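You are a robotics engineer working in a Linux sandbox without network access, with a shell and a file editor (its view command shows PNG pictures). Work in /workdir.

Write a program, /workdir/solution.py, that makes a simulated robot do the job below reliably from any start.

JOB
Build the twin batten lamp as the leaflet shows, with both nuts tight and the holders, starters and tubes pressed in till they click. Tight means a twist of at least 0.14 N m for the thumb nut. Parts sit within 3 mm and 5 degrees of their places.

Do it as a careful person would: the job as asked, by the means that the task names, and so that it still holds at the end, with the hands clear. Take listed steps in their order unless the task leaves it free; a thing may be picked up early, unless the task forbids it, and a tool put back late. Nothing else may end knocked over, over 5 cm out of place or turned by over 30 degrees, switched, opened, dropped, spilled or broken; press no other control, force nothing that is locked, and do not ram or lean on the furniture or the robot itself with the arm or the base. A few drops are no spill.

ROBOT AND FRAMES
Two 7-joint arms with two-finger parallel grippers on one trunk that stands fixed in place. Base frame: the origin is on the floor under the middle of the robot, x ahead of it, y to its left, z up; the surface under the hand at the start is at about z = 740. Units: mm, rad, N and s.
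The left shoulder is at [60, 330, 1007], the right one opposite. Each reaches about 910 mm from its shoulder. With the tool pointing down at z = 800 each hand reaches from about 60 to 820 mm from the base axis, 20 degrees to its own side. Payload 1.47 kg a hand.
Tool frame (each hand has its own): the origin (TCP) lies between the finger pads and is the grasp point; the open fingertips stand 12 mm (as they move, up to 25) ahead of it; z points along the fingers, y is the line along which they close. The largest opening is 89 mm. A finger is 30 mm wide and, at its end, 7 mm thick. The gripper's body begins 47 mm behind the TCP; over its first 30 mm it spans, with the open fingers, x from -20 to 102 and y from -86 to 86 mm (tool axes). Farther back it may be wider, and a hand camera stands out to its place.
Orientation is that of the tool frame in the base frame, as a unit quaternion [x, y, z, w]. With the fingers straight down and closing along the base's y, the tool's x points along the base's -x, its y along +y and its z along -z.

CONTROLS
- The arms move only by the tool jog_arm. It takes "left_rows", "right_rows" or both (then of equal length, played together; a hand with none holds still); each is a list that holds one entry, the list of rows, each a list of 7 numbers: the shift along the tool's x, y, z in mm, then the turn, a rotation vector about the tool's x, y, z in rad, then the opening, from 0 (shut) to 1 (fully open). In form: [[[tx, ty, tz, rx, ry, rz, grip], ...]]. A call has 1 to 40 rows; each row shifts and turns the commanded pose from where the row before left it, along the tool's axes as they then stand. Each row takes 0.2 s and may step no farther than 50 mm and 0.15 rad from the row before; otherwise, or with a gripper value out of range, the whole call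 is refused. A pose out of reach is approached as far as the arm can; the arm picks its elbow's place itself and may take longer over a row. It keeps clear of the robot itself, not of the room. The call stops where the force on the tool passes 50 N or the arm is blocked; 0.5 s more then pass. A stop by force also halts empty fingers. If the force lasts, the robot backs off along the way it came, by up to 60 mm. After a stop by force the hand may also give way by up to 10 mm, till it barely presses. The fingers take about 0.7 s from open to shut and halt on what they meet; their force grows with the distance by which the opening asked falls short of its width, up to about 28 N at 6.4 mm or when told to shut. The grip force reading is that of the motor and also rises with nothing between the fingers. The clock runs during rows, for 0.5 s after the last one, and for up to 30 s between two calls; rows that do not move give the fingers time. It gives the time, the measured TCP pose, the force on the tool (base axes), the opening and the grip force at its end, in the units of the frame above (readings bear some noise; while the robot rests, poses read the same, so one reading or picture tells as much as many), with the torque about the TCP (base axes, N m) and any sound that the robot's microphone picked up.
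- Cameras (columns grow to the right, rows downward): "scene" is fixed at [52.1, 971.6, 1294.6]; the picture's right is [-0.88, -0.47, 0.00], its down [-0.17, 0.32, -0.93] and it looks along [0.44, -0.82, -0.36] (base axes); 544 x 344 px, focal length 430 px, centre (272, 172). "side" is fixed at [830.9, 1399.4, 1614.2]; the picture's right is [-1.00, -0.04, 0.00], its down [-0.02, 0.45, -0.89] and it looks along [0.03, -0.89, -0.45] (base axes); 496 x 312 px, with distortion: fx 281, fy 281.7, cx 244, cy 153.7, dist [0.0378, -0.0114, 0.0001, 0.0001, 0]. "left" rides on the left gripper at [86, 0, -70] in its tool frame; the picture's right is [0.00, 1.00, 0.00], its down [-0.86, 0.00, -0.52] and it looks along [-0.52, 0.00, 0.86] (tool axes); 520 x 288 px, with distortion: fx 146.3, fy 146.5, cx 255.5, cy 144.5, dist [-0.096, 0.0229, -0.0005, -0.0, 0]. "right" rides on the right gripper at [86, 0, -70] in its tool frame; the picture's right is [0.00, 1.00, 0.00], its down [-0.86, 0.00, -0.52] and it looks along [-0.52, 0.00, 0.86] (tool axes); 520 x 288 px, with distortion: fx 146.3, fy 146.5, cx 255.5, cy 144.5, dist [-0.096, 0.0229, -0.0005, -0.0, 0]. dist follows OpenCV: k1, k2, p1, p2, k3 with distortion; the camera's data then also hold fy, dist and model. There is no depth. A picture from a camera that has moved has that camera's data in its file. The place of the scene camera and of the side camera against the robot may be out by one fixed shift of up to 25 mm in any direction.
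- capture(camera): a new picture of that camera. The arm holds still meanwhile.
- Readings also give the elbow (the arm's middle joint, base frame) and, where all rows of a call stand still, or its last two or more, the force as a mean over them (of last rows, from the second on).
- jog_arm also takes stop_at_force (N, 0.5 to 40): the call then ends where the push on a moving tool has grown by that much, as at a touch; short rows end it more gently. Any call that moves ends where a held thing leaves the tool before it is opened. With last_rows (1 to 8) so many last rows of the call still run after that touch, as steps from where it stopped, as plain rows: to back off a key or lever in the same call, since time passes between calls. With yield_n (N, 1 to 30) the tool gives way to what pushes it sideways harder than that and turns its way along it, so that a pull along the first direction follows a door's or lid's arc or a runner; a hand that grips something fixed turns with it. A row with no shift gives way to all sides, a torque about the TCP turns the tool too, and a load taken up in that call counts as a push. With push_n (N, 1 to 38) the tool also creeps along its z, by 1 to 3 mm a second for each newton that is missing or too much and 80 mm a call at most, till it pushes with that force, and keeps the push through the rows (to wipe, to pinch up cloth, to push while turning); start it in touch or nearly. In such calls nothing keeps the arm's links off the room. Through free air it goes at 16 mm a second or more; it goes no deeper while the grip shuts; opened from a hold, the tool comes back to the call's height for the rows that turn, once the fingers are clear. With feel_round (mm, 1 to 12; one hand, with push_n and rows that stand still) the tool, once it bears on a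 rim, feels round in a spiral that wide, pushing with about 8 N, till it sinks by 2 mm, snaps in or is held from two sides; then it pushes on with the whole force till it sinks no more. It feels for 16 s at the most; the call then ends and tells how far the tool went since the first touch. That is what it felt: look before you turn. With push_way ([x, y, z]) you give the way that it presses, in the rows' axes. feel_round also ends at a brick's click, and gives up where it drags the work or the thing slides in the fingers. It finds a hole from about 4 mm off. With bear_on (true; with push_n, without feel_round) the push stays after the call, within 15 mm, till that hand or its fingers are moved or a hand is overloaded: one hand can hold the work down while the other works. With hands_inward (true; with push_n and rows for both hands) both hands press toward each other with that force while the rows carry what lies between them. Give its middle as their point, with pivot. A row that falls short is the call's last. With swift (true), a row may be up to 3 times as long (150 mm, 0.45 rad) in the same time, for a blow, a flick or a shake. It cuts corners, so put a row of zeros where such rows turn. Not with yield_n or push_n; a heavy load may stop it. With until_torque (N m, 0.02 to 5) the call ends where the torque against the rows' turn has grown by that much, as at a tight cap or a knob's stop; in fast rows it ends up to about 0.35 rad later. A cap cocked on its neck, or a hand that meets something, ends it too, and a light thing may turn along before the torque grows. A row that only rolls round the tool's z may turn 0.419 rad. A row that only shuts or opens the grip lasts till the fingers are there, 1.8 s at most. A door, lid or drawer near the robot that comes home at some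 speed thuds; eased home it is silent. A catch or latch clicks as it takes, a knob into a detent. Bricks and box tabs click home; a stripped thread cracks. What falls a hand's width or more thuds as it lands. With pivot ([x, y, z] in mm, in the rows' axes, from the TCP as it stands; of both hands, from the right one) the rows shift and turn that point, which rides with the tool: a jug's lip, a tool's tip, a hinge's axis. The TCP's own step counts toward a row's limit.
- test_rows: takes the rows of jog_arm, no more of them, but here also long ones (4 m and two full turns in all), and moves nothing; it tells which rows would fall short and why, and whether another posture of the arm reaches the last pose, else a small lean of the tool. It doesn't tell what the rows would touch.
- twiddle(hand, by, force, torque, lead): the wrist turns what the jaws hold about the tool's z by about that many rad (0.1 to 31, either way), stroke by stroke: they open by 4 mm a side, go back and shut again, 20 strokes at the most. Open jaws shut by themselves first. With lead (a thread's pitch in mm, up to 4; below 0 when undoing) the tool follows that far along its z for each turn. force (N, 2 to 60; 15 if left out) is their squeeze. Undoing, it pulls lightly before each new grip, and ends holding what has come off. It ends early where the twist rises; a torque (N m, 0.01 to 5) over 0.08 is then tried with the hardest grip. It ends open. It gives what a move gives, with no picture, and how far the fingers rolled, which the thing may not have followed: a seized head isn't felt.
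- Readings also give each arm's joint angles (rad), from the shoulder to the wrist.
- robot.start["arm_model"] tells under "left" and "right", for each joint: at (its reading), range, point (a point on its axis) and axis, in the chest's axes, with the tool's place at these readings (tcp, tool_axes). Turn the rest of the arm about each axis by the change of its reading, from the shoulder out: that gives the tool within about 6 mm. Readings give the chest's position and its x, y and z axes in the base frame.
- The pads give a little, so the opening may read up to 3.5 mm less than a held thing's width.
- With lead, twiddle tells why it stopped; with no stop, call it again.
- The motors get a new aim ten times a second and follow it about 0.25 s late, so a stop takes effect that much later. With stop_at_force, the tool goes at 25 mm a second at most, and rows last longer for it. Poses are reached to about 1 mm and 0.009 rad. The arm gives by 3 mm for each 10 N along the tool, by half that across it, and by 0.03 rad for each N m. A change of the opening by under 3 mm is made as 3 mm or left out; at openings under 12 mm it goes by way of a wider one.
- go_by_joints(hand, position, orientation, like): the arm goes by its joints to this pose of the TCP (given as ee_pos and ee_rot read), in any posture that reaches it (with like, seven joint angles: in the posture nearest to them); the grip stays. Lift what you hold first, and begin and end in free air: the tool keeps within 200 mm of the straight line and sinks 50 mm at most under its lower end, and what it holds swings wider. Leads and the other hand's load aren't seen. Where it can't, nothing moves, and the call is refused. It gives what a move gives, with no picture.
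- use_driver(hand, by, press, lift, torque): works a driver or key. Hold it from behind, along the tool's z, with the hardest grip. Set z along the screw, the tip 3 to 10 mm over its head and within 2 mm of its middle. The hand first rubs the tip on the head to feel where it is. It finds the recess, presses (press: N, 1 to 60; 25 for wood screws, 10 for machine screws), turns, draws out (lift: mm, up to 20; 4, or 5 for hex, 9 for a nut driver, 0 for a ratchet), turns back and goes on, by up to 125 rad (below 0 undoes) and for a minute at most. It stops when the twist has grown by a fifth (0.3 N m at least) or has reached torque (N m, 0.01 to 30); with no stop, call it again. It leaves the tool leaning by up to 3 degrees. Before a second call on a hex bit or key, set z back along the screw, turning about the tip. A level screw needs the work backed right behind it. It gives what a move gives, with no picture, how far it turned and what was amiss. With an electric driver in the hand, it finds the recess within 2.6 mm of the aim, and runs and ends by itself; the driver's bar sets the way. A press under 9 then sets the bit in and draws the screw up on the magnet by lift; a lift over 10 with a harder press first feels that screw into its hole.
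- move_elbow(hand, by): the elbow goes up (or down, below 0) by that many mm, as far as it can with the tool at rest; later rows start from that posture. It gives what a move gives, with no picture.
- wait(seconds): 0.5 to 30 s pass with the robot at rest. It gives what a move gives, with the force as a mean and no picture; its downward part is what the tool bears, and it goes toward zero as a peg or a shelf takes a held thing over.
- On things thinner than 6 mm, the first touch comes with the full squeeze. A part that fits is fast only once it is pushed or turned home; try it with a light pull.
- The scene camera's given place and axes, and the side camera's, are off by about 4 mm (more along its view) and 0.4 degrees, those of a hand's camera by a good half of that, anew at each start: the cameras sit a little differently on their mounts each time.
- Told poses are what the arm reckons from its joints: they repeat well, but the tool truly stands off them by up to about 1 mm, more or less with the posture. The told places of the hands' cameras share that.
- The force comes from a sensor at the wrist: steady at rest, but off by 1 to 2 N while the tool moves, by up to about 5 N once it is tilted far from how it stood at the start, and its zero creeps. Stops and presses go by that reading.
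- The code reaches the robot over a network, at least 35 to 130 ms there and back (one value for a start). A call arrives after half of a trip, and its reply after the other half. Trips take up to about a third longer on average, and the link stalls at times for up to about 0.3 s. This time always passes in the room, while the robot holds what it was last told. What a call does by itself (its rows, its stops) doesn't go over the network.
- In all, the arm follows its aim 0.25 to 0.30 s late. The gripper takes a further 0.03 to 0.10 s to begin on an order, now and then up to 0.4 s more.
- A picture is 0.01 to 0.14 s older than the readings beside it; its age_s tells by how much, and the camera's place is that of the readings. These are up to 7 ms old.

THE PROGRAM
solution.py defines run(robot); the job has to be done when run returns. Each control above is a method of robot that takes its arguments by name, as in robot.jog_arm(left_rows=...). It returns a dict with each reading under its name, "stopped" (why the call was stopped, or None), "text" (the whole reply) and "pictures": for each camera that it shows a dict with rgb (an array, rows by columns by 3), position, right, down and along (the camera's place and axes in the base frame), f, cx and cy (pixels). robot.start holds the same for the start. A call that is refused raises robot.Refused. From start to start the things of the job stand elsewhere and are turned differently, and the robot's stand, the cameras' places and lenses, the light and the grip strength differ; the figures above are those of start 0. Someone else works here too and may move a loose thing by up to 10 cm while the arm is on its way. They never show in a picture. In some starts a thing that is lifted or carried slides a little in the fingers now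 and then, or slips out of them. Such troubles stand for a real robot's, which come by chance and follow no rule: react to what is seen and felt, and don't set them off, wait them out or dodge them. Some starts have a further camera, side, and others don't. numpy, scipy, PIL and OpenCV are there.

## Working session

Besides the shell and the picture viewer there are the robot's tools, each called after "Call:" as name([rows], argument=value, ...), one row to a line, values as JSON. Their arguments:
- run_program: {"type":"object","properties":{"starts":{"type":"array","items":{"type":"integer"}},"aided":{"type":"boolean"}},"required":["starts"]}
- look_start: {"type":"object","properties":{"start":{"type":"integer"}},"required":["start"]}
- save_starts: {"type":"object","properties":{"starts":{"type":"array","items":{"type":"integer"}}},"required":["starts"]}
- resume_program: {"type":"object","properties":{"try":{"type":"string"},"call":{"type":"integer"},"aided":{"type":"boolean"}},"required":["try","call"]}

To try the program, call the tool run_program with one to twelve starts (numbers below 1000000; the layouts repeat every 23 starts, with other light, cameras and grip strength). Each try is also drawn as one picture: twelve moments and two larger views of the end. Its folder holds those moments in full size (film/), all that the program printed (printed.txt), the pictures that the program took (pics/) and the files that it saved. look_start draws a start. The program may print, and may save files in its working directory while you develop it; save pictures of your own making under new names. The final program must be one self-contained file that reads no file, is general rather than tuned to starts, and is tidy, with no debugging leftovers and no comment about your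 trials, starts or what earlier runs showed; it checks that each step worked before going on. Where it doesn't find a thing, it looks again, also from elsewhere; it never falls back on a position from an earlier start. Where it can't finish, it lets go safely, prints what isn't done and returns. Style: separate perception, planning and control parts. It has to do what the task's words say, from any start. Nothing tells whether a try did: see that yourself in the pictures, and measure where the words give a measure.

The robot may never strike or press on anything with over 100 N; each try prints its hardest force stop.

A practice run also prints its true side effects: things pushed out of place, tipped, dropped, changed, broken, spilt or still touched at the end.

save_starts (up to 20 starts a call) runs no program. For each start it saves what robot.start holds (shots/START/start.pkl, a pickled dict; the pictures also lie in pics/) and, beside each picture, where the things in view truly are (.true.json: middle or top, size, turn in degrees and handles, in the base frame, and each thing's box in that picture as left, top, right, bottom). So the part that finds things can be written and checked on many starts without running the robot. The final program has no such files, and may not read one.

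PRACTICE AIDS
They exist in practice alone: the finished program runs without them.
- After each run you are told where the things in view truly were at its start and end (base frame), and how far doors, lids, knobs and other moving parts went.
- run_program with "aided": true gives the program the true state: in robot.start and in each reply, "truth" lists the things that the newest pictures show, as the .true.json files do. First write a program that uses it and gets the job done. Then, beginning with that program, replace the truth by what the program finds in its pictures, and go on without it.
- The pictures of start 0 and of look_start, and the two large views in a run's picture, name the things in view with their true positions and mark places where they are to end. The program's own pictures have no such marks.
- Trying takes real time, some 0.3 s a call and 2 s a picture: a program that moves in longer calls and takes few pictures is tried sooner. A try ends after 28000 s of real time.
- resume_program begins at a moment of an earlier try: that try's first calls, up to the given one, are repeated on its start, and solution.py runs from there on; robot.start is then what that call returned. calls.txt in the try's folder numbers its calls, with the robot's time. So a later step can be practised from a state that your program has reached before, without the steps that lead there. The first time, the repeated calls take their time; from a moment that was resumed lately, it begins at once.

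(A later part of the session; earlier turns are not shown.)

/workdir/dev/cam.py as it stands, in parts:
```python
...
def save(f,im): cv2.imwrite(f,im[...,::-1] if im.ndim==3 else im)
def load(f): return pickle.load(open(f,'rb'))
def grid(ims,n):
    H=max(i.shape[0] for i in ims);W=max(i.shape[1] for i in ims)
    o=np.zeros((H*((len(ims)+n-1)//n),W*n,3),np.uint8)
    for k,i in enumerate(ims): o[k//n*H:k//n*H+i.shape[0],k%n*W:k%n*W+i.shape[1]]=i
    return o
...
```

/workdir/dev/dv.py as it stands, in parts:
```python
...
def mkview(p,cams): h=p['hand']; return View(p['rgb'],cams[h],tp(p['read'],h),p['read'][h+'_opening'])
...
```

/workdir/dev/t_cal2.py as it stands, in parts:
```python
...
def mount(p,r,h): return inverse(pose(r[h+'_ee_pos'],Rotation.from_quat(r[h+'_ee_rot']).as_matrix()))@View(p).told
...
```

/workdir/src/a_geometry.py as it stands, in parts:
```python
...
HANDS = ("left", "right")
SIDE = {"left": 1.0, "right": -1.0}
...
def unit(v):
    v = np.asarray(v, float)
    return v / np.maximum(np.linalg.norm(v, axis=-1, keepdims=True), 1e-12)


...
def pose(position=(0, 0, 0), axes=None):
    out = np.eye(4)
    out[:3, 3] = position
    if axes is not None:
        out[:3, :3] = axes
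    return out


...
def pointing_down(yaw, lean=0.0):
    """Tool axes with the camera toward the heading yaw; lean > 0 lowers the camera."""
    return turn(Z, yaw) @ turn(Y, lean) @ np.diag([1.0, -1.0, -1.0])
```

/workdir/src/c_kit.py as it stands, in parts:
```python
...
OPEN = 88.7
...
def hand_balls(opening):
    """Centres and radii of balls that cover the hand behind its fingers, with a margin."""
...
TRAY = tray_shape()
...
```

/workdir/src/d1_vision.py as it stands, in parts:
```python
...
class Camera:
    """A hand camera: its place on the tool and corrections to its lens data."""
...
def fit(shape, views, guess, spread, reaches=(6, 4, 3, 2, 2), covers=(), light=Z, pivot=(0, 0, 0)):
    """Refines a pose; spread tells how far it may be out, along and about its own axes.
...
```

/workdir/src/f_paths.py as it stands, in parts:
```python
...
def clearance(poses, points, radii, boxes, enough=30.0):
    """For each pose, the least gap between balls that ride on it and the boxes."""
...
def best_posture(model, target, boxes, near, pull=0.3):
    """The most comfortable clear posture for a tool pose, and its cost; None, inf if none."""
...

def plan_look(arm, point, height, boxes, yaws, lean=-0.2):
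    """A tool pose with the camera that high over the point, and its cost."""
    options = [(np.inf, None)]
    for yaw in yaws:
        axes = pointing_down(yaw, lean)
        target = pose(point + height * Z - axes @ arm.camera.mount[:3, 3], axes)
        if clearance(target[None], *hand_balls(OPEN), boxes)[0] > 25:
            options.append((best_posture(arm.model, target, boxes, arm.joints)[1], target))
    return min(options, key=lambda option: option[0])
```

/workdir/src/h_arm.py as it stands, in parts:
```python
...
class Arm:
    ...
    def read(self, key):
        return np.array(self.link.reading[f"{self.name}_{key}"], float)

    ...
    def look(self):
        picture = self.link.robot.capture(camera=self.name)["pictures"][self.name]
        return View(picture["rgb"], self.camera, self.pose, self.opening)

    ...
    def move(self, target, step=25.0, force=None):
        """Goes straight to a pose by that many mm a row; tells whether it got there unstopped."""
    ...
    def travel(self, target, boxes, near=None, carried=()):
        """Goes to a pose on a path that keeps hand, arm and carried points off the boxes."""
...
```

```bash
cd /workdir && cat dev/x.sh dev/p.sh dev/hook.py dev/e5.py dev/fake.py dev/pre.py dev/dv.py; ls runs start0/pics
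```

```text
cd /workdir; cat src/*.py dev/hook.py "$@" > solution.py
cd /workdir; d=$(ls -d runs/* | tail -1); echo $d; grep -v '^go' $d/printed.txt | sed 's/(None, \[\]) {}//; s/elb \[[^]]*\]//' | cut -c1-${1:-330}


# ---- development hook ----
import pickle, time
np.set_printoptions(precision=2, suppress=True, linewidth=200)
class Spy:
    def __init__(s, r):
        s.r=r; s.Refused=r.Refused; s.start=r.start; s.last=r.start; s.n=0; s.truth=r.start.get('truth'); s.tag=''; s.log=open('spy.txt','w'); s.t0=time.time()
    def __getattr__(s, name):
        def f(**k):
            s.n+=1
            try: r=getattr(s.r,name)(**k)
            except s.Refused as e: print(s.n,name,'REFUSED',e,file=s.log,flush=True); raise
            if name=='capture':
                h=k['camera']; d=dict(r['pictures'][h]); d['read']={a:v for a,v in s.last.items() if a not in('pictures','arm_model')}; d['truth']=s.truth=r.get('truth'); d['hand']=h; d['tag']=s.tag
                pickle.dump(d,open(f'cap_{s.n:03d}.pkl','wb')); print(s.n,'capture',h,file=s.log,flush=True)
            else:
                s.last=r; h=k.get('hand') or ('left' if 'left_rows' in k else 'right')
                o={a:v for a,v in k.items() if a not in('hand','position','orientation','like') and 'rows' not in a}
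                if 'like' in k: o['dq']=round(float(np.abs(np.array(k['like'])-r[h+'_joint angles']).max()),2); o['q']=r[h+'_joint angles']
                print(s.n,name[:4],h[0],r['time'],'rt%d'%(time.time()-s.t0),r[h+'_ee_pos'],'F',r[h+'_wrist_force'],'w',r[h+'_opening'],o or '',[x[:110] for x in r['text'].split('chest axes')[1].split('\n')[1:]] or '',file=s.log,flush=True)
            return r
        return f
def run(robot):
    robot=Spy(robot); link=Link(robot); arms={h:Arm(link,h) for h in HANDS}
    boxes=[Box(np.eye(4),(-2000,-2000,0),(2000,2000,830)),Box(np.eye(4),(760,-2000,0),(2000,2000,1020))]
    park={h:pose([300,SIDE[h]*500,980],pointing_down(0,-.2)) for h in HANDS}
    arms['right'].travel(park['right'],boxes)
    a=arms['left']; a.travel(plan_look(a,np.array([600,50,768.]),400,boxes,[0])[1],boxes); robot.tag='over'
    tray,s=find_tray(a.look(),768); print(untwist(tray),s); scene=Scene(tray); boxes=scene.boxes()
    for h in HANDS:
        a=arms[h]; V=[]; robot.tag='cal'
        for yaw,lean,y,ht in ((-1.6,-.2,0,200),(1.6,-.2,110,200),(0,-.3,80,140)):
            a.travel(plan_look(a,apply(tray,(-15,SIDE[h]*y,0)),ht,boxes,[SIDE[h]*yaw],lean)[1],boxes); V.append(a.look())
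        T=calibrate(a.camera,V,tray); print(h,untwist(T),a.camera.mount[:3,3],a.camera.focal,a.camera.centre,[round(fit(TRAY,[v],T,[1,1,1,1e-5,1e-5,.01])[1],2) for v in V])
        pickle.dump((a.camera.__dict__,T),open(f'cal_{h}.pkl','wb'))
        robot.tag='survey'; things={}
        for x,y in ((-110,0),(110,0),(110,300),(-110,300)) if h=='left' else ((110,-300),(-110,-300)):
            a.travel(plan_look(a,apply(tray,(x,y,0)),260,boxes,[0])[1],boxes); a.look()
            for t in robot.truth:
                if not any(np.linalg.norm(np.array(t['centre'])-k)<15 for k in things): things[tuple(t['centre'])]=t['name']
        for c,n in sorted(things.items(),key=lambda k:k[0][1]):
            if 'batten' in n or n=='light tube' or (c[1]>0)!=(h=='left'): continue
            robot.tag=('close',n,c)
            T=plan_look(a,np.array(c),140,boxes,np.arange(-3,3)*np.pi/3)[1]
            a.travel(T@pose((0,-25,0)),boxes); a.look(); a.move(T@pose((0,25,0))); a.look()
        if h=='left': a.travel(park[h],boxes)
    print('real',time.time()-robot.t0)
class Fake:
    class Refused(Exception): pass
    def __init__(s,n=0):
        s.start=load(f'/workdir/shots/{n}/start.pkl'); s.r=dict(s.start); s.k={h:Kinematics(s.start['arm_model'][h],pose([0,0,1007])) for h in HANDS}; s.n=0
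    def go_by_joints(s,hand,position,orientation,like):
        s.n+=1; s.r['time']+=.7+np.abs(np.array(like)-s.r[hand+'_joint angles']).max()/.8
        s.r.update({hand+'_ee_pos':position,hand+'_ee_rot':orientation,hand+'_joint angles':like}); return s.r
import sys,glob,time; sys.path.insert(0,'/workdir/dev')
from cam import load,save,grid,up
exec(compile(''.join(open(f).read() for f in sorted(glob.glob('/workdir/src/*.py'))+['/workdir/dev/dv.py']),'/workdir/solution.py','exec'))
np.set_printoptions(precision=3,suppress=True,linewidth=160)
import pickle
def tp(r,h): return pose(r[h+'_ee_pos'],Rotation.from_quat(r[h+'_ee_rot']).as_matrix())
def mkview(p,cams): h=p['hand']; return View(p['rgb'],cams[h],tp(p['read'],h),p['read'][h+'_opening'])
def cams0():
    s=pickle.load(open('/workdir/shots/0/start.pkl','rb')); c={h:Camera(s['pictures'][h],tp(s,h)) for h in HANDS}
    import os
    if os.path.exists('/workdir/dev/cams0.pkl'):
        for h,d in pickle.load(open('/workdir/dev/cams0.pkl','rb')).items(): c[h].__dict__.update(d)
    return c
def lying(c,head,mid,el=0):
    z=turn(Z,rad(head))@turn(Y,-rad(el))@X; return pose(np.array(c)-z*mid,axes_from(z,Z))
def draw(view,things,k=3,box=None,at=None):
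    im=cv2.resize(view.rgb.astype(np.uint8),None,fx=k,fy=k,interpolation=cv2.INTER_CUBIC); c=None
    for shape,T,*l in things:
        P,_,_=shape.outline(apply(inverse(T),view.eye[:3,3]),(l[0] if l else Z)@T[:3,:3]); P=apply(T,P); uv=view.pixels(P)
        if c is None and len(uv): c=(uv.min(0)+uv.max(0))/2
        for u,v in uv[view.shows(P)]: cv2.circle(im,(int(round((u+.5)*k-.5)),int(round((v+.5)*k-.5))),1 if k>3 else 0,(255,0,0),-1)
    if at is not None: c=np.array(at)
    if box:
        c=(np.clip(c,0,[519,287])*k).astype(int); im=cv2.copyMakeBorder(im,box,box,box,box,0)[c[1]:c[1]+2*box,c[0]:c[0]+2*box]
    return im
runs:
003_start0
004_start0
005_start0
006_start0
007_start0

start0/pics:
000_left.json
000_left.png
000_right.json
000_right.png
000_scene.json
000_scene.png
000_side.json
000_side.png
```

View /workdir/start0/pics/000_scene.png

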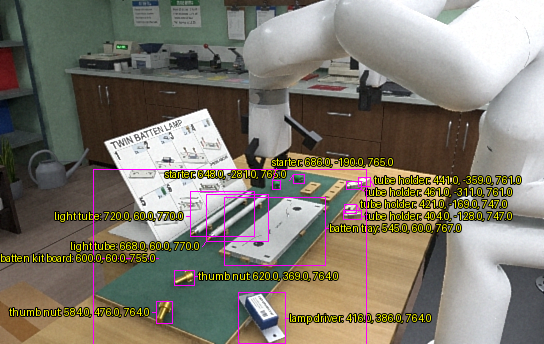

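```bash
cd /workdir && cat dev/cam.py | head -50; ls dev; ls runs/007_start0 | head -40; cat shots/0/pics/000_right.true.json | head -60
```

```text
import numpy as np, cv2, pickle
def K(p): return np.array([[p['f'],0,p['cx']],[0,p.get('fy',p['f']),p['cy']],[0,0,1.]])
def D(p): return np.array(p.get('dist',np.zeros(5)),float)
def RC(p): return np.array([p['right'],p['down'],p['along']],float)
def rays(p,uv):
    n=cv2.undistortPointsIter(np.array(uv,float).reshape(-1,1,2),K(p),D(p),None,None,(3,100,1e-9)).reshape(-1,2)
    return np.c_[n,np.ones(len(n))]@RC(p)
def onz(p,uv,z):
    r=rays(p,uv); return p['position']+r*((z-p['position'][2])/r[:,2:3])
def proj(p,P):
    c=(np.asarray(P,float).reshape(-1,3)-p['position'])@RC(p).T
    x=c[:,0]/c[:,2];y=c[:,1]/c[:,2];k1,k2,p1,p2,k3=D(p);r2=x*x+y*y;f=1+k1*r2+k2*r2*r2+k3*r2**3
    return np.c_[(x*f+2*p1*x*y+p2*(r2+2*x*x))*p['f']+p['cx'],(y*f+p1*(r2+2*y*y)+2*p2*x*y)*p.get('fy',p['f'])+p['cy']]
def plane(p,o,eu,ev,w,h,res,off=0):
    u,v=np.meshgrid(np.arange(int(w/res))*res,np.arange(int(h/res))*res)
    P=np.asarray(o,float)+u[...,None]*np.asarray(eu,float)+v[...,None]*np.asarray(ev,float)
    m=(proj(p,P).reshape(*u.shape,2)+off).astype(np.float32)
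    return cv2.remap(p['rgb'],m[...,0],m[...,1],cv2.INTER_CUBIC)
def tri(ps,uvs):
    A=np.zeros((3,3));b=np.zeros(3)
    for p,uv in zip(ps,uvs):
        r=rays(p,uv)[0];r/=np.linalg.norm(r);M=np.eye(3)-np.outer(r,r);A+=M;b+=M@p['position']
    return np.linalg.solve(A,b)
def save(f,im): cv2.imwrite(f,im[...,::-1] if im.ndim==3 else im)
def load(f): return pickle.load(open(f,'rb'))
def grid(ims,n):
    H=max(i.shape[0] for i in ims);W=max(i.shape[1] for i in ims)
    o=np.zeros((H*((len(ims)+n-1)//n),W*n,3),np.uint8)
    for k,i in enumerate(ims): o[k//n*H:k//n*H+i.shape[0],k%n*W:k%n*W+i.shape[1]]=i
    return o
def up(im,k): return cv2.resize(im,None,fx=k,fy=k,interpolation=cv2.INTER_CUBIC)
def crop(p,c,r=45,k=5):
    u,v=proj(p,c)[0]; u=int(round(u));v=int(round(v))
    im=cv2.copyMakeBorder(p['rgb'],200,200,200,200,0)[v+200-r:v+200+r,u+200-r:u+200+r]
    im=up(im,k); cv2.putText(im,f'{u-r},{v-r}',(2,12),0,.45,(255,255,0),1); return im
def ortho(p,c,w,h,res,ang=0,tick=10):
    a=np.radians(ang); eu=np.array([np.cos(a),np.sin(a),0]); ev=np.array([np.sin(a),-np.cos(a),0])
    im=plane(p,np.array(c,float)-eu*w/2-ev*h/2,eu,ev,w,h,res); g=im.copy()
    for t in np.arange(-(w//2//tick)*tick,w/2,tick):
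        x=int(round((t+w/2)/res)); cv2.line(g,(x,0),(x,9999),(255,0,0),1); cv2.putText(im,'%d'%t,(x,10),0,.33,(255,255,0),1); cv2.putText(g,'%d'%t,(x,10),0,.33,(255,255,0),1)
    for t in np.arange(-(h//2//tick)*tick,h/2,tick):
        y=int(round((t+h/2)/res)); cv2.line(g,(0,y),(9999,y),(255,0,0),1); cv2.putText(im,'%d'%t,(0,y),0,.33,(255,255,0),1); cv2.putText(g,'%d'%t,(0,y),0,.33,(255,255,0),1)
    return cv2.addWeighted(im,.75,g,.25,0)
base.py
base2.py
cam.py
cams0.pkl
dv.py
e1.py
e2.py
e3.py
e4.py
e5.py
fake.py
fix0.pkl
h.py
hook.py
p.sh
pre.py
t_cal.py
t_cal2.py
t_cal3.py
t_kin.py
t_m.py
t_m2.py
v0.py
x.sh
calls.txt
cap_d0.pkl
cap_d1.pkl
cap_d2.pkl
cap_d3.pkl
cap_d4.pkl
cap_hand0.pkl
cap_hand1.pkl
cap_n0.pkl
cap_n1.pkl
cap_n2.pkl
cap_n3.pkl
cap_n4.pkl
cap_n5.pkl
cap_n6.pkl
film
film.png
pics
printed.txt
solution.py
{"time_s": 0.0, "things": [{"name": "lamp driver", "centre": [416.0, 386.0, 764.0], "size": [128.0, 36.0, 26.0], "yaw": 149.0, "tilt": 10, "foot_top_z": [740.0, 788.0], "box": [400, 92, 442, 134]}, {"name": "thumb nut", "centre": [584.0, 476.0, 764.0], "size": [22.0, 22.0, 38.0], "yaw": 110.0, "tilt": 79, "foot_top_z": [749.0, 778.0], "box": [410, 156, 425, 164]}, {"name": "thumb nut", "centre": [620.0, 369.0, 764.0], "size": [22.0, 22.0, 38.0], "yaw": 58.0, "tilt": 80, "foot_top_z": [750.0, 778.0], "box": [382, 164, 391, 171]}, {"name": "tube holder", "centre": [404.0, -128.0, 747.0], "size": [14.0, 24.0, 47.0], "yaw": 40.0, "tilt": 90, "foot_top_z": [740.0, 754.0], "box": [245, 97, 261, 114]}, {"name": "tube holder", "centre": [441.0, -359.0, 761.0], "size": [14.0, 24.0, 47.0], "yaw": 124.0, "tilt": 90, "foot_top_z": [754.0, 768.0], "box": [166, 115, 183, 127]}, {"name": "tube holder", "centre": [461.0, -311.0, 761.0], "size": [14.0, 24.0, 47.0], "yaw":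 52.0, "tilt": 90, "foot_top_z": [754.0, 768.0], "box": [183, 119, 201, 134]}, {"name": "tube holder", "centre": [421.0, -169.0, 747.0], "size": [14.0, 24.0, 47.0], "yaw": -89.0, "tilt": 90, "foot_top_z": [740.0, 754.0], "box": [230, 107, 248, 117]}, {"name": "starter", "centre": [648.0, -281.0, 765.0], "size": [21.0, 21.0, 42.0], "yaw": -117.0, "tilt": 90, "foot_top_z": [754.0, 775.0], "box": [207, 169, 217, 180]}, {"name": "starter", "centre": [686.0, -190.0, 765.0], "size": [21.0, 21.0, 42.0], "yaw": -141.0, "tilt": 90, "foot_top_z": [754.0, 775.0], "box": [232, 178, 242, 188]}, {"name": "light tube", "centre": [668.0, 60.0, 770.0], "size": [314.0, 16.0, 16.0], "yaw": -90.0, "tilt": 0, "foot_top_z": [762.0, 778.0], "box": [262, 177, 346, 183]}, {"name": "light tube", "centre": [720.0, 60.0, 770.0], "size": [314.0, 16.0, 16.0], "yaw": -90.0, "tilt": 0, "foot_top_z": [762.0, 778.0], "box": [262, 187, 342, 192]}, {"name": "batten tray", "centre": [545.0, 60.0, 767.0], "size": [344.0, 128.0, 26.0], "yaw": -90.0, "tilt": 0, "foot_top_z": [754.0, 780.0], "box": [259, 132, 368, 167]}, {"name": "batten kit board", "centre": [600.0, 60.0, 755.0], "size": [860.0, 330.0, 30.0], "yaw": -90.0, "tilt": 0, "foot_top_z": [740.0, 770.0], "box": [175, 117, 446, 193]}]}
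```

```bash
cd /workdir && python - <<'E'
s=open('src/f_paths.py').read()
i=s.index('def plan_look')
s=s[:i]+'''def plan_look(arm, point, height, boxes, yaws, lean=-0.2):
    """A tool pose with the camera that high over the point, or as near to there as the arm gets."""
    inward = unit((arm.model.shoulder - point) * [1, 1, 0]) + 0.25 * Z
    for back in (0, 30, 60, 100, 150, 220):
        options = []
        for yaw in yaws:
            axes = pointing_down(yaw, lean)
            target = pose(point + height * Z + back * inward - axes @ arm.camera.mount[:3, 3], axes)
            if clearance(target[None], *hand_balls(OPEN), boxes)[0] > 25:
                options.append((best_posture(arm.model, target, boxes, arm.joints)[1], target))
        cost, target = min(options, key=lambda option: option[0], default=(np.inf, None))
        if np.isfinite(cost):
            return target
    return None
'''
open('src/f_paths.py','w').write(s)
s=open('dev/e5.py').read().replace(')[1]',')').replace("[1,1,1,1e-5,1e-5,.01]),2)","[1,1,1,1e-5,1e-5,.01])[1],2)")
s=s.replace("            a.travel(T@pose((0,-25,0)),boxes); a.look(); a.move(T@pose((0,25,0))); a.look()","            try: a.travel(T@pose((0,-25,0)),boxes); a.look(); a.move(T@pose((0,25,0))); a.look()\n            except Setback as e: print('SETBACK',n,c,e)")
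open('dev/e5.py','w').write(s)
E
sh dev/x.sh dev/e5.py; cat dev/e5.py
```

```text
def run(robot):
    robot=Spy(robot); link=Link(robot); arms={h:Arm(link,h) for h in HANDS}
    boxes=[Box(np.eye(4),(-2000,-2000,0),(2000,2000,830)),Box(np.eye(4),(760,-2000,0),(2000,2000,1020))]
    park={h:pose([300,SIDE[h]*500,980],pointing_down(0,-.2)) for h in HANDS}
    arms['right'].travel(park['right'],boxes)
    a=arms['left']; a.travel(plan_look(a,np.array([600,50,768.]),400,boxes,[0]),boxes); robot.tag='over'
    tray,s=find_tray(a.look(),768); print(untwist(tray),s); scene=Scene(tray); boxes=scene.boxes()
    for h in HANDS:
        a=arms[h]; V=[]; robot.tag='cal'
        for yaw,lean,y,ht in ((-1.6,-.2,0,200),(1.6,-.2,110,200),(0,-.3,80,140)):
            a.travel(plan_look(a,apply(tray,(-15,SIDE[h]*y,0)),ht,boxes,[SIDE[h]*yaw],lean),boxes); V.append(a.look())
        T=calibrate(a.camera,V,tray); print(h,untwist(T),a.camera.mount[:3,3],a.camera.focal,a.camera.centre,[round(fit(TRAY,[v],T,[1,1,1,1e-5,1e-5,.01])[1],2) for v in V])
        pickle.dump((a.camera.__dict__,T),open(f'cal_{h}.pkl','wb'))
        robot.tag='survey'; things={}
        for x,y in ((-110,0),(110,0),(110,300),(-110,300)) if h=='left' else ((110,-300),(-110,-300)):
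            a.travel(plan_look(a,apply(tray,(x,y,0)),260,boxes,[0]),boxes); a.look()
            for t in robot.truth:
                if not any(np.linalg.norm(np.array(t['centre'])-k)<15 for k in things): things[tuple(t['centre'])]=t['name']
        for c,n in sorted(things.items(),key=lambda k:k[0][1]):
            if 'batten' in n or n=='light tube' or (c[1]>0)!=(h=='left'): continue
            robot.tag=('close',n,c)
            T=plan_look(a,np.array(c),140,boxes,np.arange(-3,3)*np.pi/3)
            try: a.travel(T@pose((0,-25,0)),boxes); a.look(); a.move(T@pose((0,25,0))); a.look()
            except Setback as e: print('SETBACK',n,c,e)
        if h=='left': a.travel(park[h],boxes)
    print('real',time.time()-robot.t0)
```

Call:
run_program(starts=[0,2], aided=true)

```text
start 0: the program ran to its end; ended at 82 s after 65 calls; force stops 0; side effects: none; picture: runs/008_start0/film.png
truly, at the start (base frame, mm): lamp driver middle [416.0, 386.0, 764.0], turned 149.0 degrees; thumb nut middle [584.0, 476.0, 764.0], turned 110.0 degrees; thumb nut middle [620.0, 369.0, 764.0], turned 58.0 degrees; tube holder middle [404.0, -128.0, 747.0], turned 40.0 degrees; tube holder middle [441.0, -359.0, 761.0], turned 124.0 degrees; tube holder middle [461.0, -311.0, 761.0], turned 52.0 degrees; tube holder middle [421.0, -169.0, 747.0], turned -89.0 degrees; starter middle [648.0, -281.0, 765.0], turned -117.0 degrees; starter middle [686.0, -190.0, 765.0], turned -141.0 degrees; light tube middle [668.0, 60.0, 770.0], turned -90.0 degrees; light tube middle [720.0, 60.0, 770.0], turned -90.0 degrees; batten tray middle [545.0, 60.0, 767.0], turned -90.0 degrees; batten kit board middle [600.0, 60.0, 755.0], turned -90.0 degrees
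truly, at the end (base frame, mm): lamp driver middle [416.0, 386.0, 764.0], turned 149.0 degrees; thumb nut middle [584.0, 476.0, 764.0], turned 110.0 degrees; thumb nut middle [620.0, 369.0, 764.0], turned 58.0 degrees; tube holder middle [404.0, -128.0, 747.0], turned 40.0 degrees; tube holder middle [421.0, -169.0, 747.0], turned -89.0 degrees; starter middle [686.0, -190.0, 765.0], turned -141.0 degrees; light tube middle [668.0, 60.0, 770.0], turned -90.0 degrees; light tube middle [720.0, 60.0, 770.0], turned -90.0 degrees; batten tray middle [545.0, 60.0, 767.0], turned -90.0 degrees; batten kit board middle [600.0, 60.0, 755.0], turned -90.0 degrees
[546.95  60.59 764.41  -0.     0.    -0.  ] 0.9439880152477869
left [545.46  61.53 766.51   0.    -0.     0.  ] [ 85.09  -0.67 -72.03] [146.12 146.32] [254.55 143.95] [np.float64(0.96), np.float64(0.98), np.float64(0.96)]
right [545.54  59.55 766.64   0.    -0.    -0.  ] [ 87.21  -1.73 -69.84] [146.27 146.47] [255.06 144.02] [np.float64(0.96), np.float64(0.98), np.float64(0.97)]
real 88.17982697486877

start 2: the program ran to its end; ended at 76 s after 66 calls; force stops 0; side effects: none; picture: runs/008_start2/film.png
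truly, at the start (base frame, mm): lamp driver middle [520.0, 282.0, 764.0], turned -120.0 degrees; thumb nut middle [785.0, 230.0, 764.0], turned -17.0 degrees; thumb nut middle [762.0, 314.0, 764.0], turned 101.0 degrees; tube holder middle [604.0, -413.0, 761.0], turned -16.0 degrees; tube holder middle [527.0, -102.0, 757.0], turned 180.0 degrees; tube holder middle [651.0, -334.0, 761.0], turned 16.0 degrees; tube holder middle [540.0, -353.0, 761.0], turned -128.0 degrees; starter middle [746.0, -240.0, 765.0], turned 169.0 degrees; starter middle [692.0, -191.0, 765.0], turned -152.0 degrees; light tube middle [768.0, 10.0, 770.0], turned -90.0 degrees; light tube middle [820.0, 10.0, 770.0], turned -90.0 degrees; batten tray middle [645.0, 10.0, 767.0], turned -90.0 degrees; batten kit board middle [700.0, 10.0, 755.0], turned -90.0 degrees
truly, at the end (base frame, mm): lamp driver middle [520.0, 282.0, 764.0], turned -120.0 degrees; thumb nut middle [785.0, 230.0, 764.0], turned -17.0 degrees; thumb nut middle [762.0, 314.0, 764.0], turned 101.0 degrees; tube holder middle [604.0, -413.0, 761.0], turned -16.0 degrees; tube holder middle [527.0, -102.0, 757.0], turned 180.0 degrees; tube holder middle [651.0, -334.0, 761.0], turned 16.0 degrees; tube holder middle [540.0, -353.0, 761.0], turned -128.0 degrees; starter middle [746.0, -240.0, 765.0], turned 169.0 degrees; starter middle [692.0, -191.0, 765.0], turned -152.0 degrees; light tube middle [768.0, 10.0, 770.0], turned -90.0 degrees; light tube middle [820.0, 10.0, 770.0], turned -90.0 degrees; batten tray middle [645.0, 10.0, 767.0], turned -90.0 degrees; batten kit board middle [700.0, 10.0, 755.0], turned -90.0 degrees
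[643.44  10.24 762.97  -0.    -0.     0.  ] 0.9523104667325938
left [645.55  10.18 763.48   0.    -0.    -0.  ] [ 87.07  -0.83 -71.07] [146.42 146.62] [255.39 144.28] [np.float64(0.97), np.float64(0.98), np.float64(0.96)]
right [645.25   8.87 762.     0.     0.    -0.01] [ 85.19   1.5  -64.99] [146.8 147. ] [254.9 143.7] [np.float64(0.93), np.float64(0.96), np.float64(0.97)]
real 80.72749662399292
```

```bash
cd /workdir && python - <<'E'
s=open('dev/e5.py').read()
s=s.replace("for yaw,lean,y,ht in ((-1.6,-.2,0,200),(1.6,-.2,110,200),(0,-.3,80,140)):","for yaw,lean,x,y,ht in ((-1.6,.3,-15,-60,190),(0,-1.1,-80,60,180),(1.6,-.2,-15,110,200)):").replace("(-15,SIDE[h]*y,0)","(x,SIDE[h]*y,0)").replace("[round(fit(TRAY,[v],T,[1,1,1,1e-5,1e-5,.01])[1],2) for v in V]","np.array([fit(TRAY,[v],T,[1,1,1,1e-5,1e-5,.01])[1] for v in V])")
open('dev/e5.py','w').write(s)
E
sh dev/x.sh dev/e5.py; head -22 runs/008_start2/spy.txt | cut -c1-220
```

```text
1 go_b r 1.9 rt1 [414.8, -420.5, 944.4] F [0.3, 0.0, -0.1] w 88.8 {'dq': 0.05, 'q': [-1.18, -0.12, 0.967, 2.155, -0.024, 1.363, -1.908]} ['head pan, tilt: [-0.284, 0.763]']
2 go_b r 3.6 rt2 [299.6, -499.9, 980.0] F [0.1, -0.1, 0.2] w 88.8 {'dq': 0.02, 'q': [-1.428, -0.932, 0.552, 2.649, 0.639, 1.292, -1.216]} ['head pan, tilt: [-0.284, 0.763]']
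3 go_b l 7.9 rt5 [531.0, 49.3, 1082.6] F [0.3, 0.1, -0.2] w 88.8 {'dq': 0.06, 'q': [1.346, 0.145, -0.833, 1.639, 0.012, 1.236, 0.524]} ['head pan, tilt: [-0.284, 0.763]']
4 capture left
5 go_b l 11.6 rt9 [629.7, 79.1, 876.6] F [-0.1, -0.1, 0.0] w 88.8 {'dq': 0.01, 'q': [0.745, 0.607, -0.501, 1.557, 0.55, 1.042, -1.553]} ['head pan, tilt: [-0.284, 0.763]']
6 capture left
7 go_b l 16.6 rt13 [631.0, 51.2, 877.1] F [0.1, 0.0, 0.1] w 88.8 {'dq': 0.0, 'q': [0.819, 0.799, -0.485, 1.215, 0.168, 1.286, 1.995]} ['head pan, tilt: [-0.284, 0.763]']
8 capture left
9 go_b l 19.3 rt16 [567.7, 89.3, 810.1] F [0.3, 0.0, 0.1] w 88.8 {'dq': 0.01, 'q': [0.815, 0.412, -0.349, 2.124, -0.019, 0.365, 0.524]} ['head pan, tilt: [-0.284, 0.763]']
10 capture left
11 go_b l 20.9 rt18 [462.2, 9.1, 935.9] F [0.3, -0.1, -0.1] w 88.8 {'dq': 0.01, 'q': [0.845, 0.075, -0.131, 2.093, -0.162, 0.824, 0.815]} ['head pan, tilt: [-0.284, 0.763]']
12 capture left
13 go_b l 23.1 rt20 [682.6, 10.2, 936.0] F [0.2, -0.1, 0.0] w 88.8 {'dq': 0.0, 'q': [0.59, 0.717, -0.14, 1.164, -0.005, 1.087, 0.494]} ['head pan, tilt: [-0.284, 0.763]']
14 capture left
15 go_b l 24.8 rt22 [680.4, 310.4, 936.0] F [0.0, 0.3, -0.4] w 88.8 {'dq': 0.01, 'q': [0.281, 0.4, -0.29, 1.686, 0.143, 0.871, -0.056]} ['head pan, tilt: [-0.284, 0.763]']
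16 capture left
17 go_b l 26.9 rt25 [460.7, 308.6, 935.6] F [0.1, -0.1, -0.4] w 88.8 {'dq': 0.01, 'q': [0.258, -0.337, -0.195, 2.529, -0.113, 0.742, 0.145]} ['head pan, tilt: [-0.284, 0.763]']
18 capture left
19 go_b l 29.1 rt27 [713.8, 254.1, 817.2] F [-0.2, 0.0, -0.3] w 88.8 {'dq': 0.01, 'q': [0.187, 0.668, -0.08, 1.602, 0.04, 0.674, 0.101]} ['head pan, tilt: [-0.284, 0.763]']
20 capture left
21 jog_ l 30.3 rt29 [713.5, 204.6, 817.0] F [0.1, 0.1, 0.3] w 88.8  ['head pan, tilt: [-0.284, 0.763]']
22 capture left
```

Call:
run_program(starts=[2,1,6], aided=true)

```text
start 2: the program ran to its end; ended at 87 s after 71 calls; force stops 0; side effects: none; picture: runs/009_start2/film.png
truly, at the start (base frame, mm): lamp driver middle [520.0, 282.0, 764.0], turned -120.0 degrees; thumb nut middle [785.0, 230.0, 764.0], turned -17.0 degrees; thumb nut middle [762.0, 314.0, 764.0], turned 101.0 degrees; tube holder middle [604.0, -413.0, 761.0], turned -16.0 degrees; tube holder middle [527.0, -102.0, 757.0], turned 180.0 degrees; tube holder middle [651.0, -334.0, 761.0], turned 16.0 degrees; tube holder middle [540.0, -353.0, 761.0], turned -128.0 degrees; starter middle [746.0, -240.0, 765.0], turned 169.0 degrees; starter middle [692.0, -191.0, 765.0], turned -152.0 degrees; light tube middle [768.0, 10.0, 770.0], turned -90.0 degrees; light tube middle [820.0, 10.0, 770.0], turned -90.0 degrees; batten tray middle [645.0, 10.0, 767.0], turned -90.0 degrees; batten kit board middle [700.0, 10.0, 755.0], turned -90.0 degrees
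truly, at the end (base frame, mm): lamp driver middle [520.0, 282.0, 764.0], turned -120.0 degrees; thumb nut middle [785.0, 230.0, 764.0], turned -17.0 degrees; thumb nut middle [762.0, 314.0, 764.0], turned 101.0 degrees; tube holder middle [604.0, -413.0, 761.0], turned -16.0 degrees; tube holder middle [527.0, -102.0, 757.0], turned 180.0 degrees; tube holder middle [651.0, -334.0, 761.0], turned 16.0 degrees; tube holder middle [540.0, -353.0, 761.0], turned -128.0 degrees; starter middle [746.0, -240.0, 765.0], turned 169.0 degrees; starter middle [692.0, -191.0, 765.0], turned -152.0 degrees; light tube middle [768.0, 10.0, 770.0], turned -90.0 degrees; light tube middle [820.0, 10.0, 770.0], turned -90.0 degrees; batten tray middle [645.0, 10.0, 767.0], turned -90.0 degrees; batten kit board middle [700.0, 10.0, 755.0], turned -90.0 degrees
[643.44  10.24 762.97  -0.    -0.     0.  ] 0.9523104667325938
left [645.15  10.39 768.57   0.    -0.    -0.01] [ 88.48  -0.19 -75.09] [146.09 146.29] [255.2 144.2] [0.98 0.93 0.98]
right [644.83   9.24 767.48  -0.    -0.     0.  ] [ 86.44   0.64 -69.8 ] [146.29 146.49] [254.87 143.92] [0.95 0.92 0.95]
real 79.23984456062317

start 1: the program ran to its end; ended at 77 s after 70 calls; force stops 0; side effects: none; picture: runs/009_start1/film.png
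truly, at the start (base frame, mm): lamp driver middle [489.0, 355.0, 767.0], turned 57.0 degrees; thumb nut middle [663.0, 431.0, 763.0], turned 98.0 degrees; thumb nut middle [707.0, 319.0, 763.0], turned -171.0 degrees; tube holder middle [492.0, -163.0, 761.0], turned -96.0 degrees; tube holder middle [466.0, -55.0, 753.0], turned -180.0 degrees; tube holder middle [501.0, -259.0, 761.0], turned 146.0 degrees; tube holder middle [505.0, -322.0, 761.0], turned 153.0 degrees; starter middle [677.0, -371.0, 764.0], turned 116.0 degrees; starter middle [707.0, -312.0, 764.0], turned 92.0 degrees; light tube middle [718.0, 10.0, 770.0], turned -90.0 degrees; light tube middle [770.0, 10.0, 770.0], turned -90.0 degrees; batten tray middle [595.0, 10.0, 767.0], turned -90.0 degrees
truly, at the end (base frame, mm): lamp driver middle [489.0, 355.0, 767.0], turned 57.0 degrees; thumb nut middle [663.0, 431.0, 763.0], turned 98.0 degrees; thumb nut middle [707.0, 319.0, 763.0], turned -171.0 degrees; tube holder middle [492.0, -163.0, 761.0], turned -96.0 degrees; tube holder middle [466.0, -55.0, 753.0], turned -180.0 degrees; tube holder middle [501.0, -259.0, 761.0], turned 146.0 degrees; tube holder middle [505.0, -322.0, 761.0], turned 153.0 degrees; starter middle [677.0, -371.0, 764.0], turned 116.0 degrees; starter middle [707.0, -312.0, 764.0], turned 92.0 degrees; light tube middle [718.0, 10.0, 770.0], turned -90.0 degrees; light tube middle [770.0, 10.0, 770.0], turned -90.0 degrees; batten tray middle [595.0, 10.0, 767.0], turned -90.0 degrees; batten kit board middle [650.0, 10.0, 755.0], turned -90.0 degrees; batten leaflet middle [920.0, 10.0, 873.0], turned -90.0 degrees
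[594.59   8.8  768.63  -0.     0.     0.  ] 0.9545600271202593
left [594.53  10.92 767.68   0.    -0.    -0.  ] [ 86.1    0.11 -69.71] [146.28 146.48] [255.09 143.9 ] [0.98 0.94 0.98]
right [595.21  10.04 768.14  -0.    -0.     0.  ] [ 85.45  -1.19 -68.72] [146.33 146.53] [254.83 143.94] [0.96 0.95 0.97]
real 73.52624988555908

start 6: the program ran to its end; ended at 83 s after 70 calls; force stops 0; side effects: none; picture: runs/009_start6/film.png
truly, at the start (base frame, mm): lamp driver middle [579.0, 493.0, 767.0], turned -177.0 degrees; thumb nut middle [747.0, 370.0, 763.0], turned 47.0 degrees; thumb nut middle [659.0, 381.0, 763.0], turned -177.0 degrees; tube holder middle [498.0, -327.0, 758.0], turned -90.0 degrees; tube holder middle [464.0, -241.0, 747.0], turned -43.0 degrees; tube holder middle [486.0, -106.0, 761.0], turned -173.0 degrees; tube holder middle [542.0, -346.0, 752.0], turned -95.0 degrees; starter middle [662.0, -165.0, 764.0], turned -155.0 degrees; starter middle [619.0, -240.0, 764.0], turned 36.0 degrees; light tube middle [718.0, 110.0, 770.0], turned -90.0 degrees; light tube middle [770.0, 110.0, 770.0], turned -90.0 degrees; batten tray middle [595.0, 110.0, 767.0], turned -90.0 degrees; batten kit board middle [650.0, 110.0, 755.0], turned -90.0 degrees
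truly, at the end (base frame, mm): lamp driver middle [579.0, 493.0, 767.0], turned -177.0 degrees; thumb nut middle [747.0, 370.0, 763.0], turned 47.0 degrees; thumb nut middle [659.0, 381.0, 763.0], turned -177.0 degrees; tube holder middle [498.0, -327.0, 758.0], turned -90.0 degrees; tube holder middle [464.0, -241.0, 747.0], turned -43.0 degrees; tube holder middle [486.0, -106.0, 761.0], turned -173.0 degrees; tube holder middle [542.0, -346.0, 752.0], turned -95.0 degrees; starter middle [662.0, -165.0, 764.0], turned -155.0 degrees; starter middle [619.0, -240.0, 764.0], turned 36.0 degrees; light tube middle [718.0, 110.0, 770.0], turned -90.0 degrees; light tube middle [770.0, 110.0, 770.0], turned -90.0 degrees; batten tray middle [595.0, 110.0, 767.0], turned -90.0 degrees; batten kit board middle [650.0, 110.0, 755.0], turned -90.0 degrees
[593.79 110.44 769.37   0.    -0.    -0.  ] 0.9333647056244228
left [595.74 110.39 768.27   0.    -0.    -0.  ] [ 87.87   0.81 -68.69] [146.3 146.5] [255.05 144.03] [0.97 0.96 0.97]
right [594.81 109.71 767.97   0.    -0.     0.  ] [ 85.63  -1.2  -69.47] [146.25 146.45] [255.08 143.9 ] [0.97 0.97 0.98]
real 78.16392135620117
```

```bash
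cd /workdir && cat >> dev/dv.py <<'E'
def dataset(d):
    import glob
    cams={}; tray={}
    for h in HANDS:
        c,T=load(f'{d}/cal_{h}.pkl'); cams[h]=Camera.__new__(Camera); cams[h].__dict__.update(c); tray[h]=T
    out=[]
    for f in sorted(glob.glob(d+'/cap_*.pkl')):
        p=load(f); v=mkview(p,cams); v.tag=p['tag']; v.truth=p['truth']; v.h=p['hand']; v.n=int(f[-7:-4]); out.append(v)
    return out,tray
E
cat > /tmp/a.py <<'E'
exec(open('/workdir/dev/pre.py').read())
V,tray=dataset('/workdir/runs/009_start6')
save('/tmp/a.png',grid([v.rgb.astype(np.uint8) for v in V if v.tag=='survey']+[v.rgb.astype(np.uint8) for v in V if v.tag[0]=='close'][::2],3))
E
python /tmp/a.py
```

```text
(no output)
```

View /tmp/a.png

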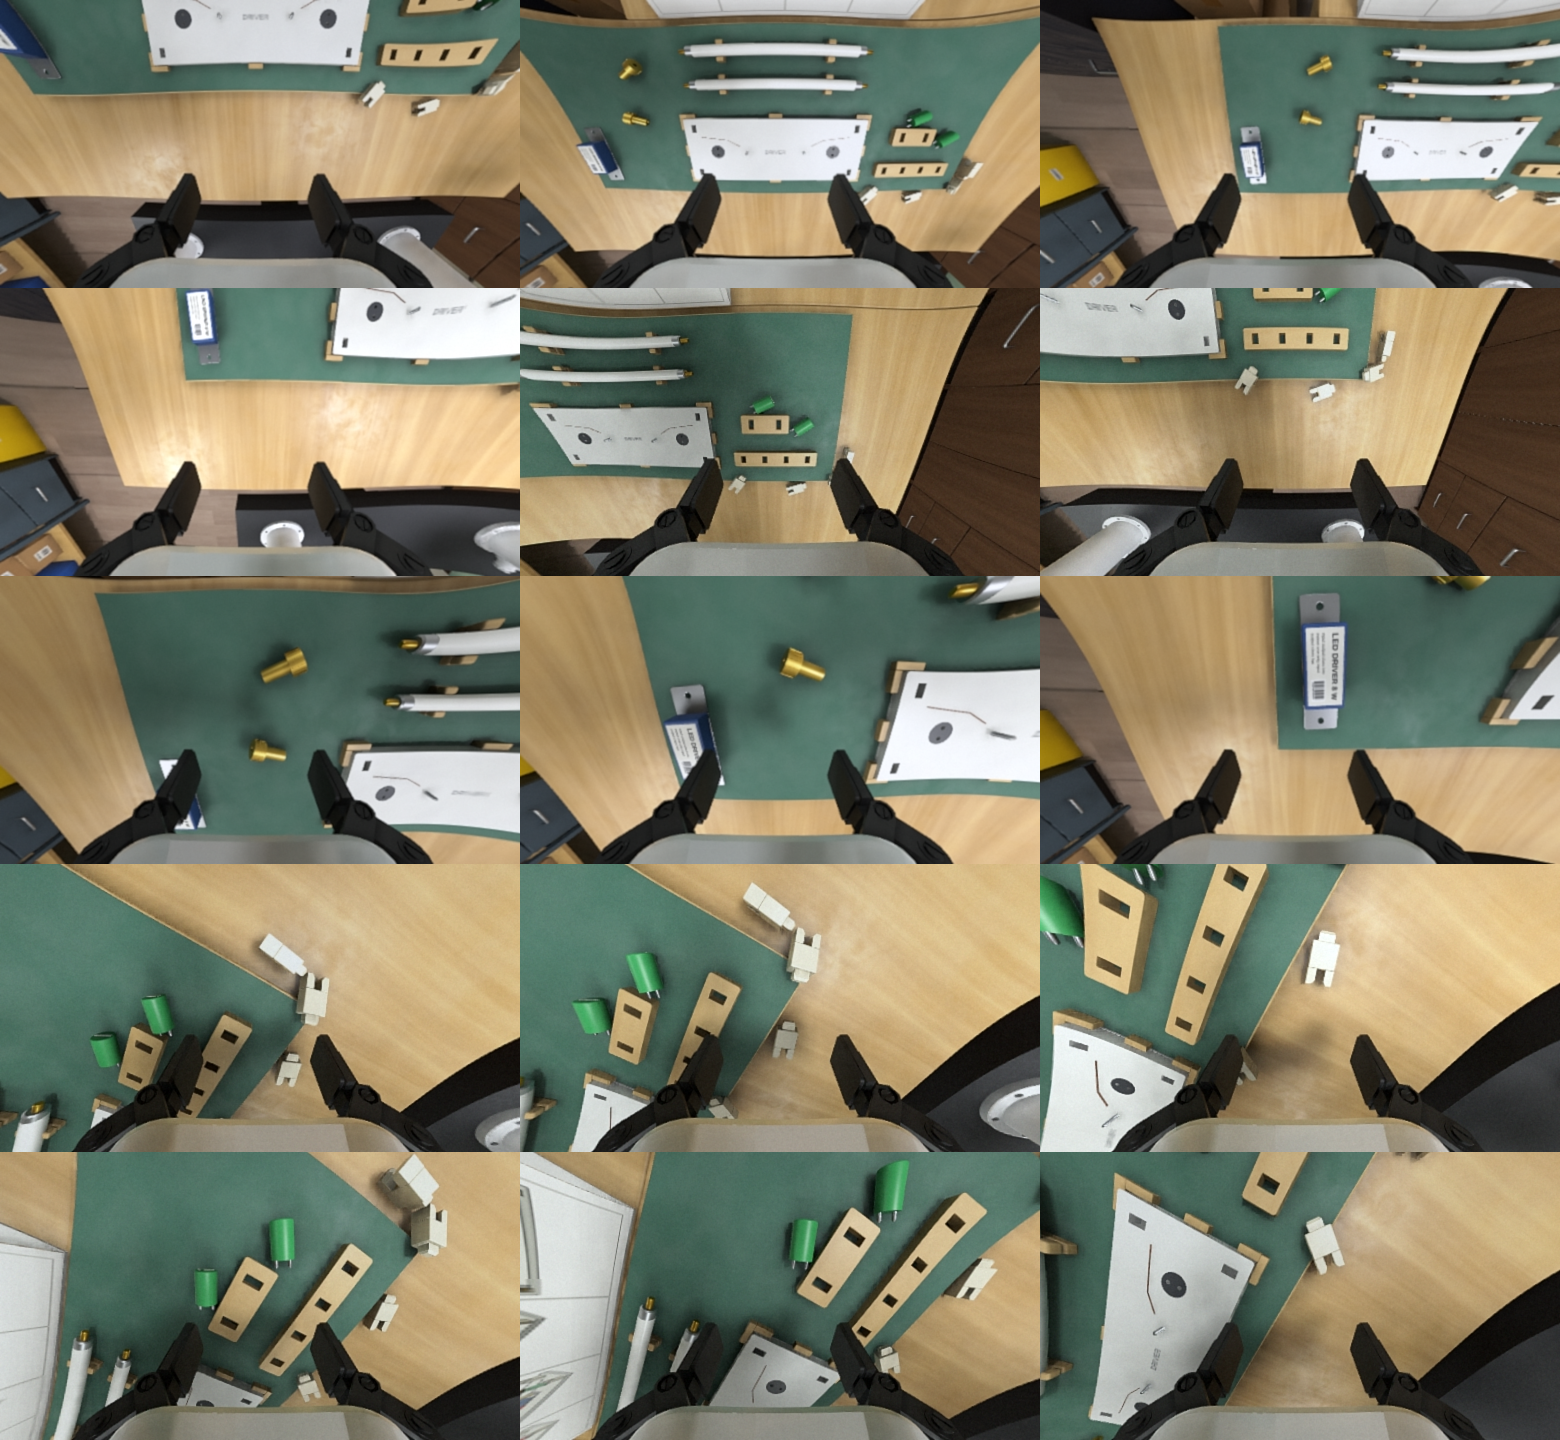

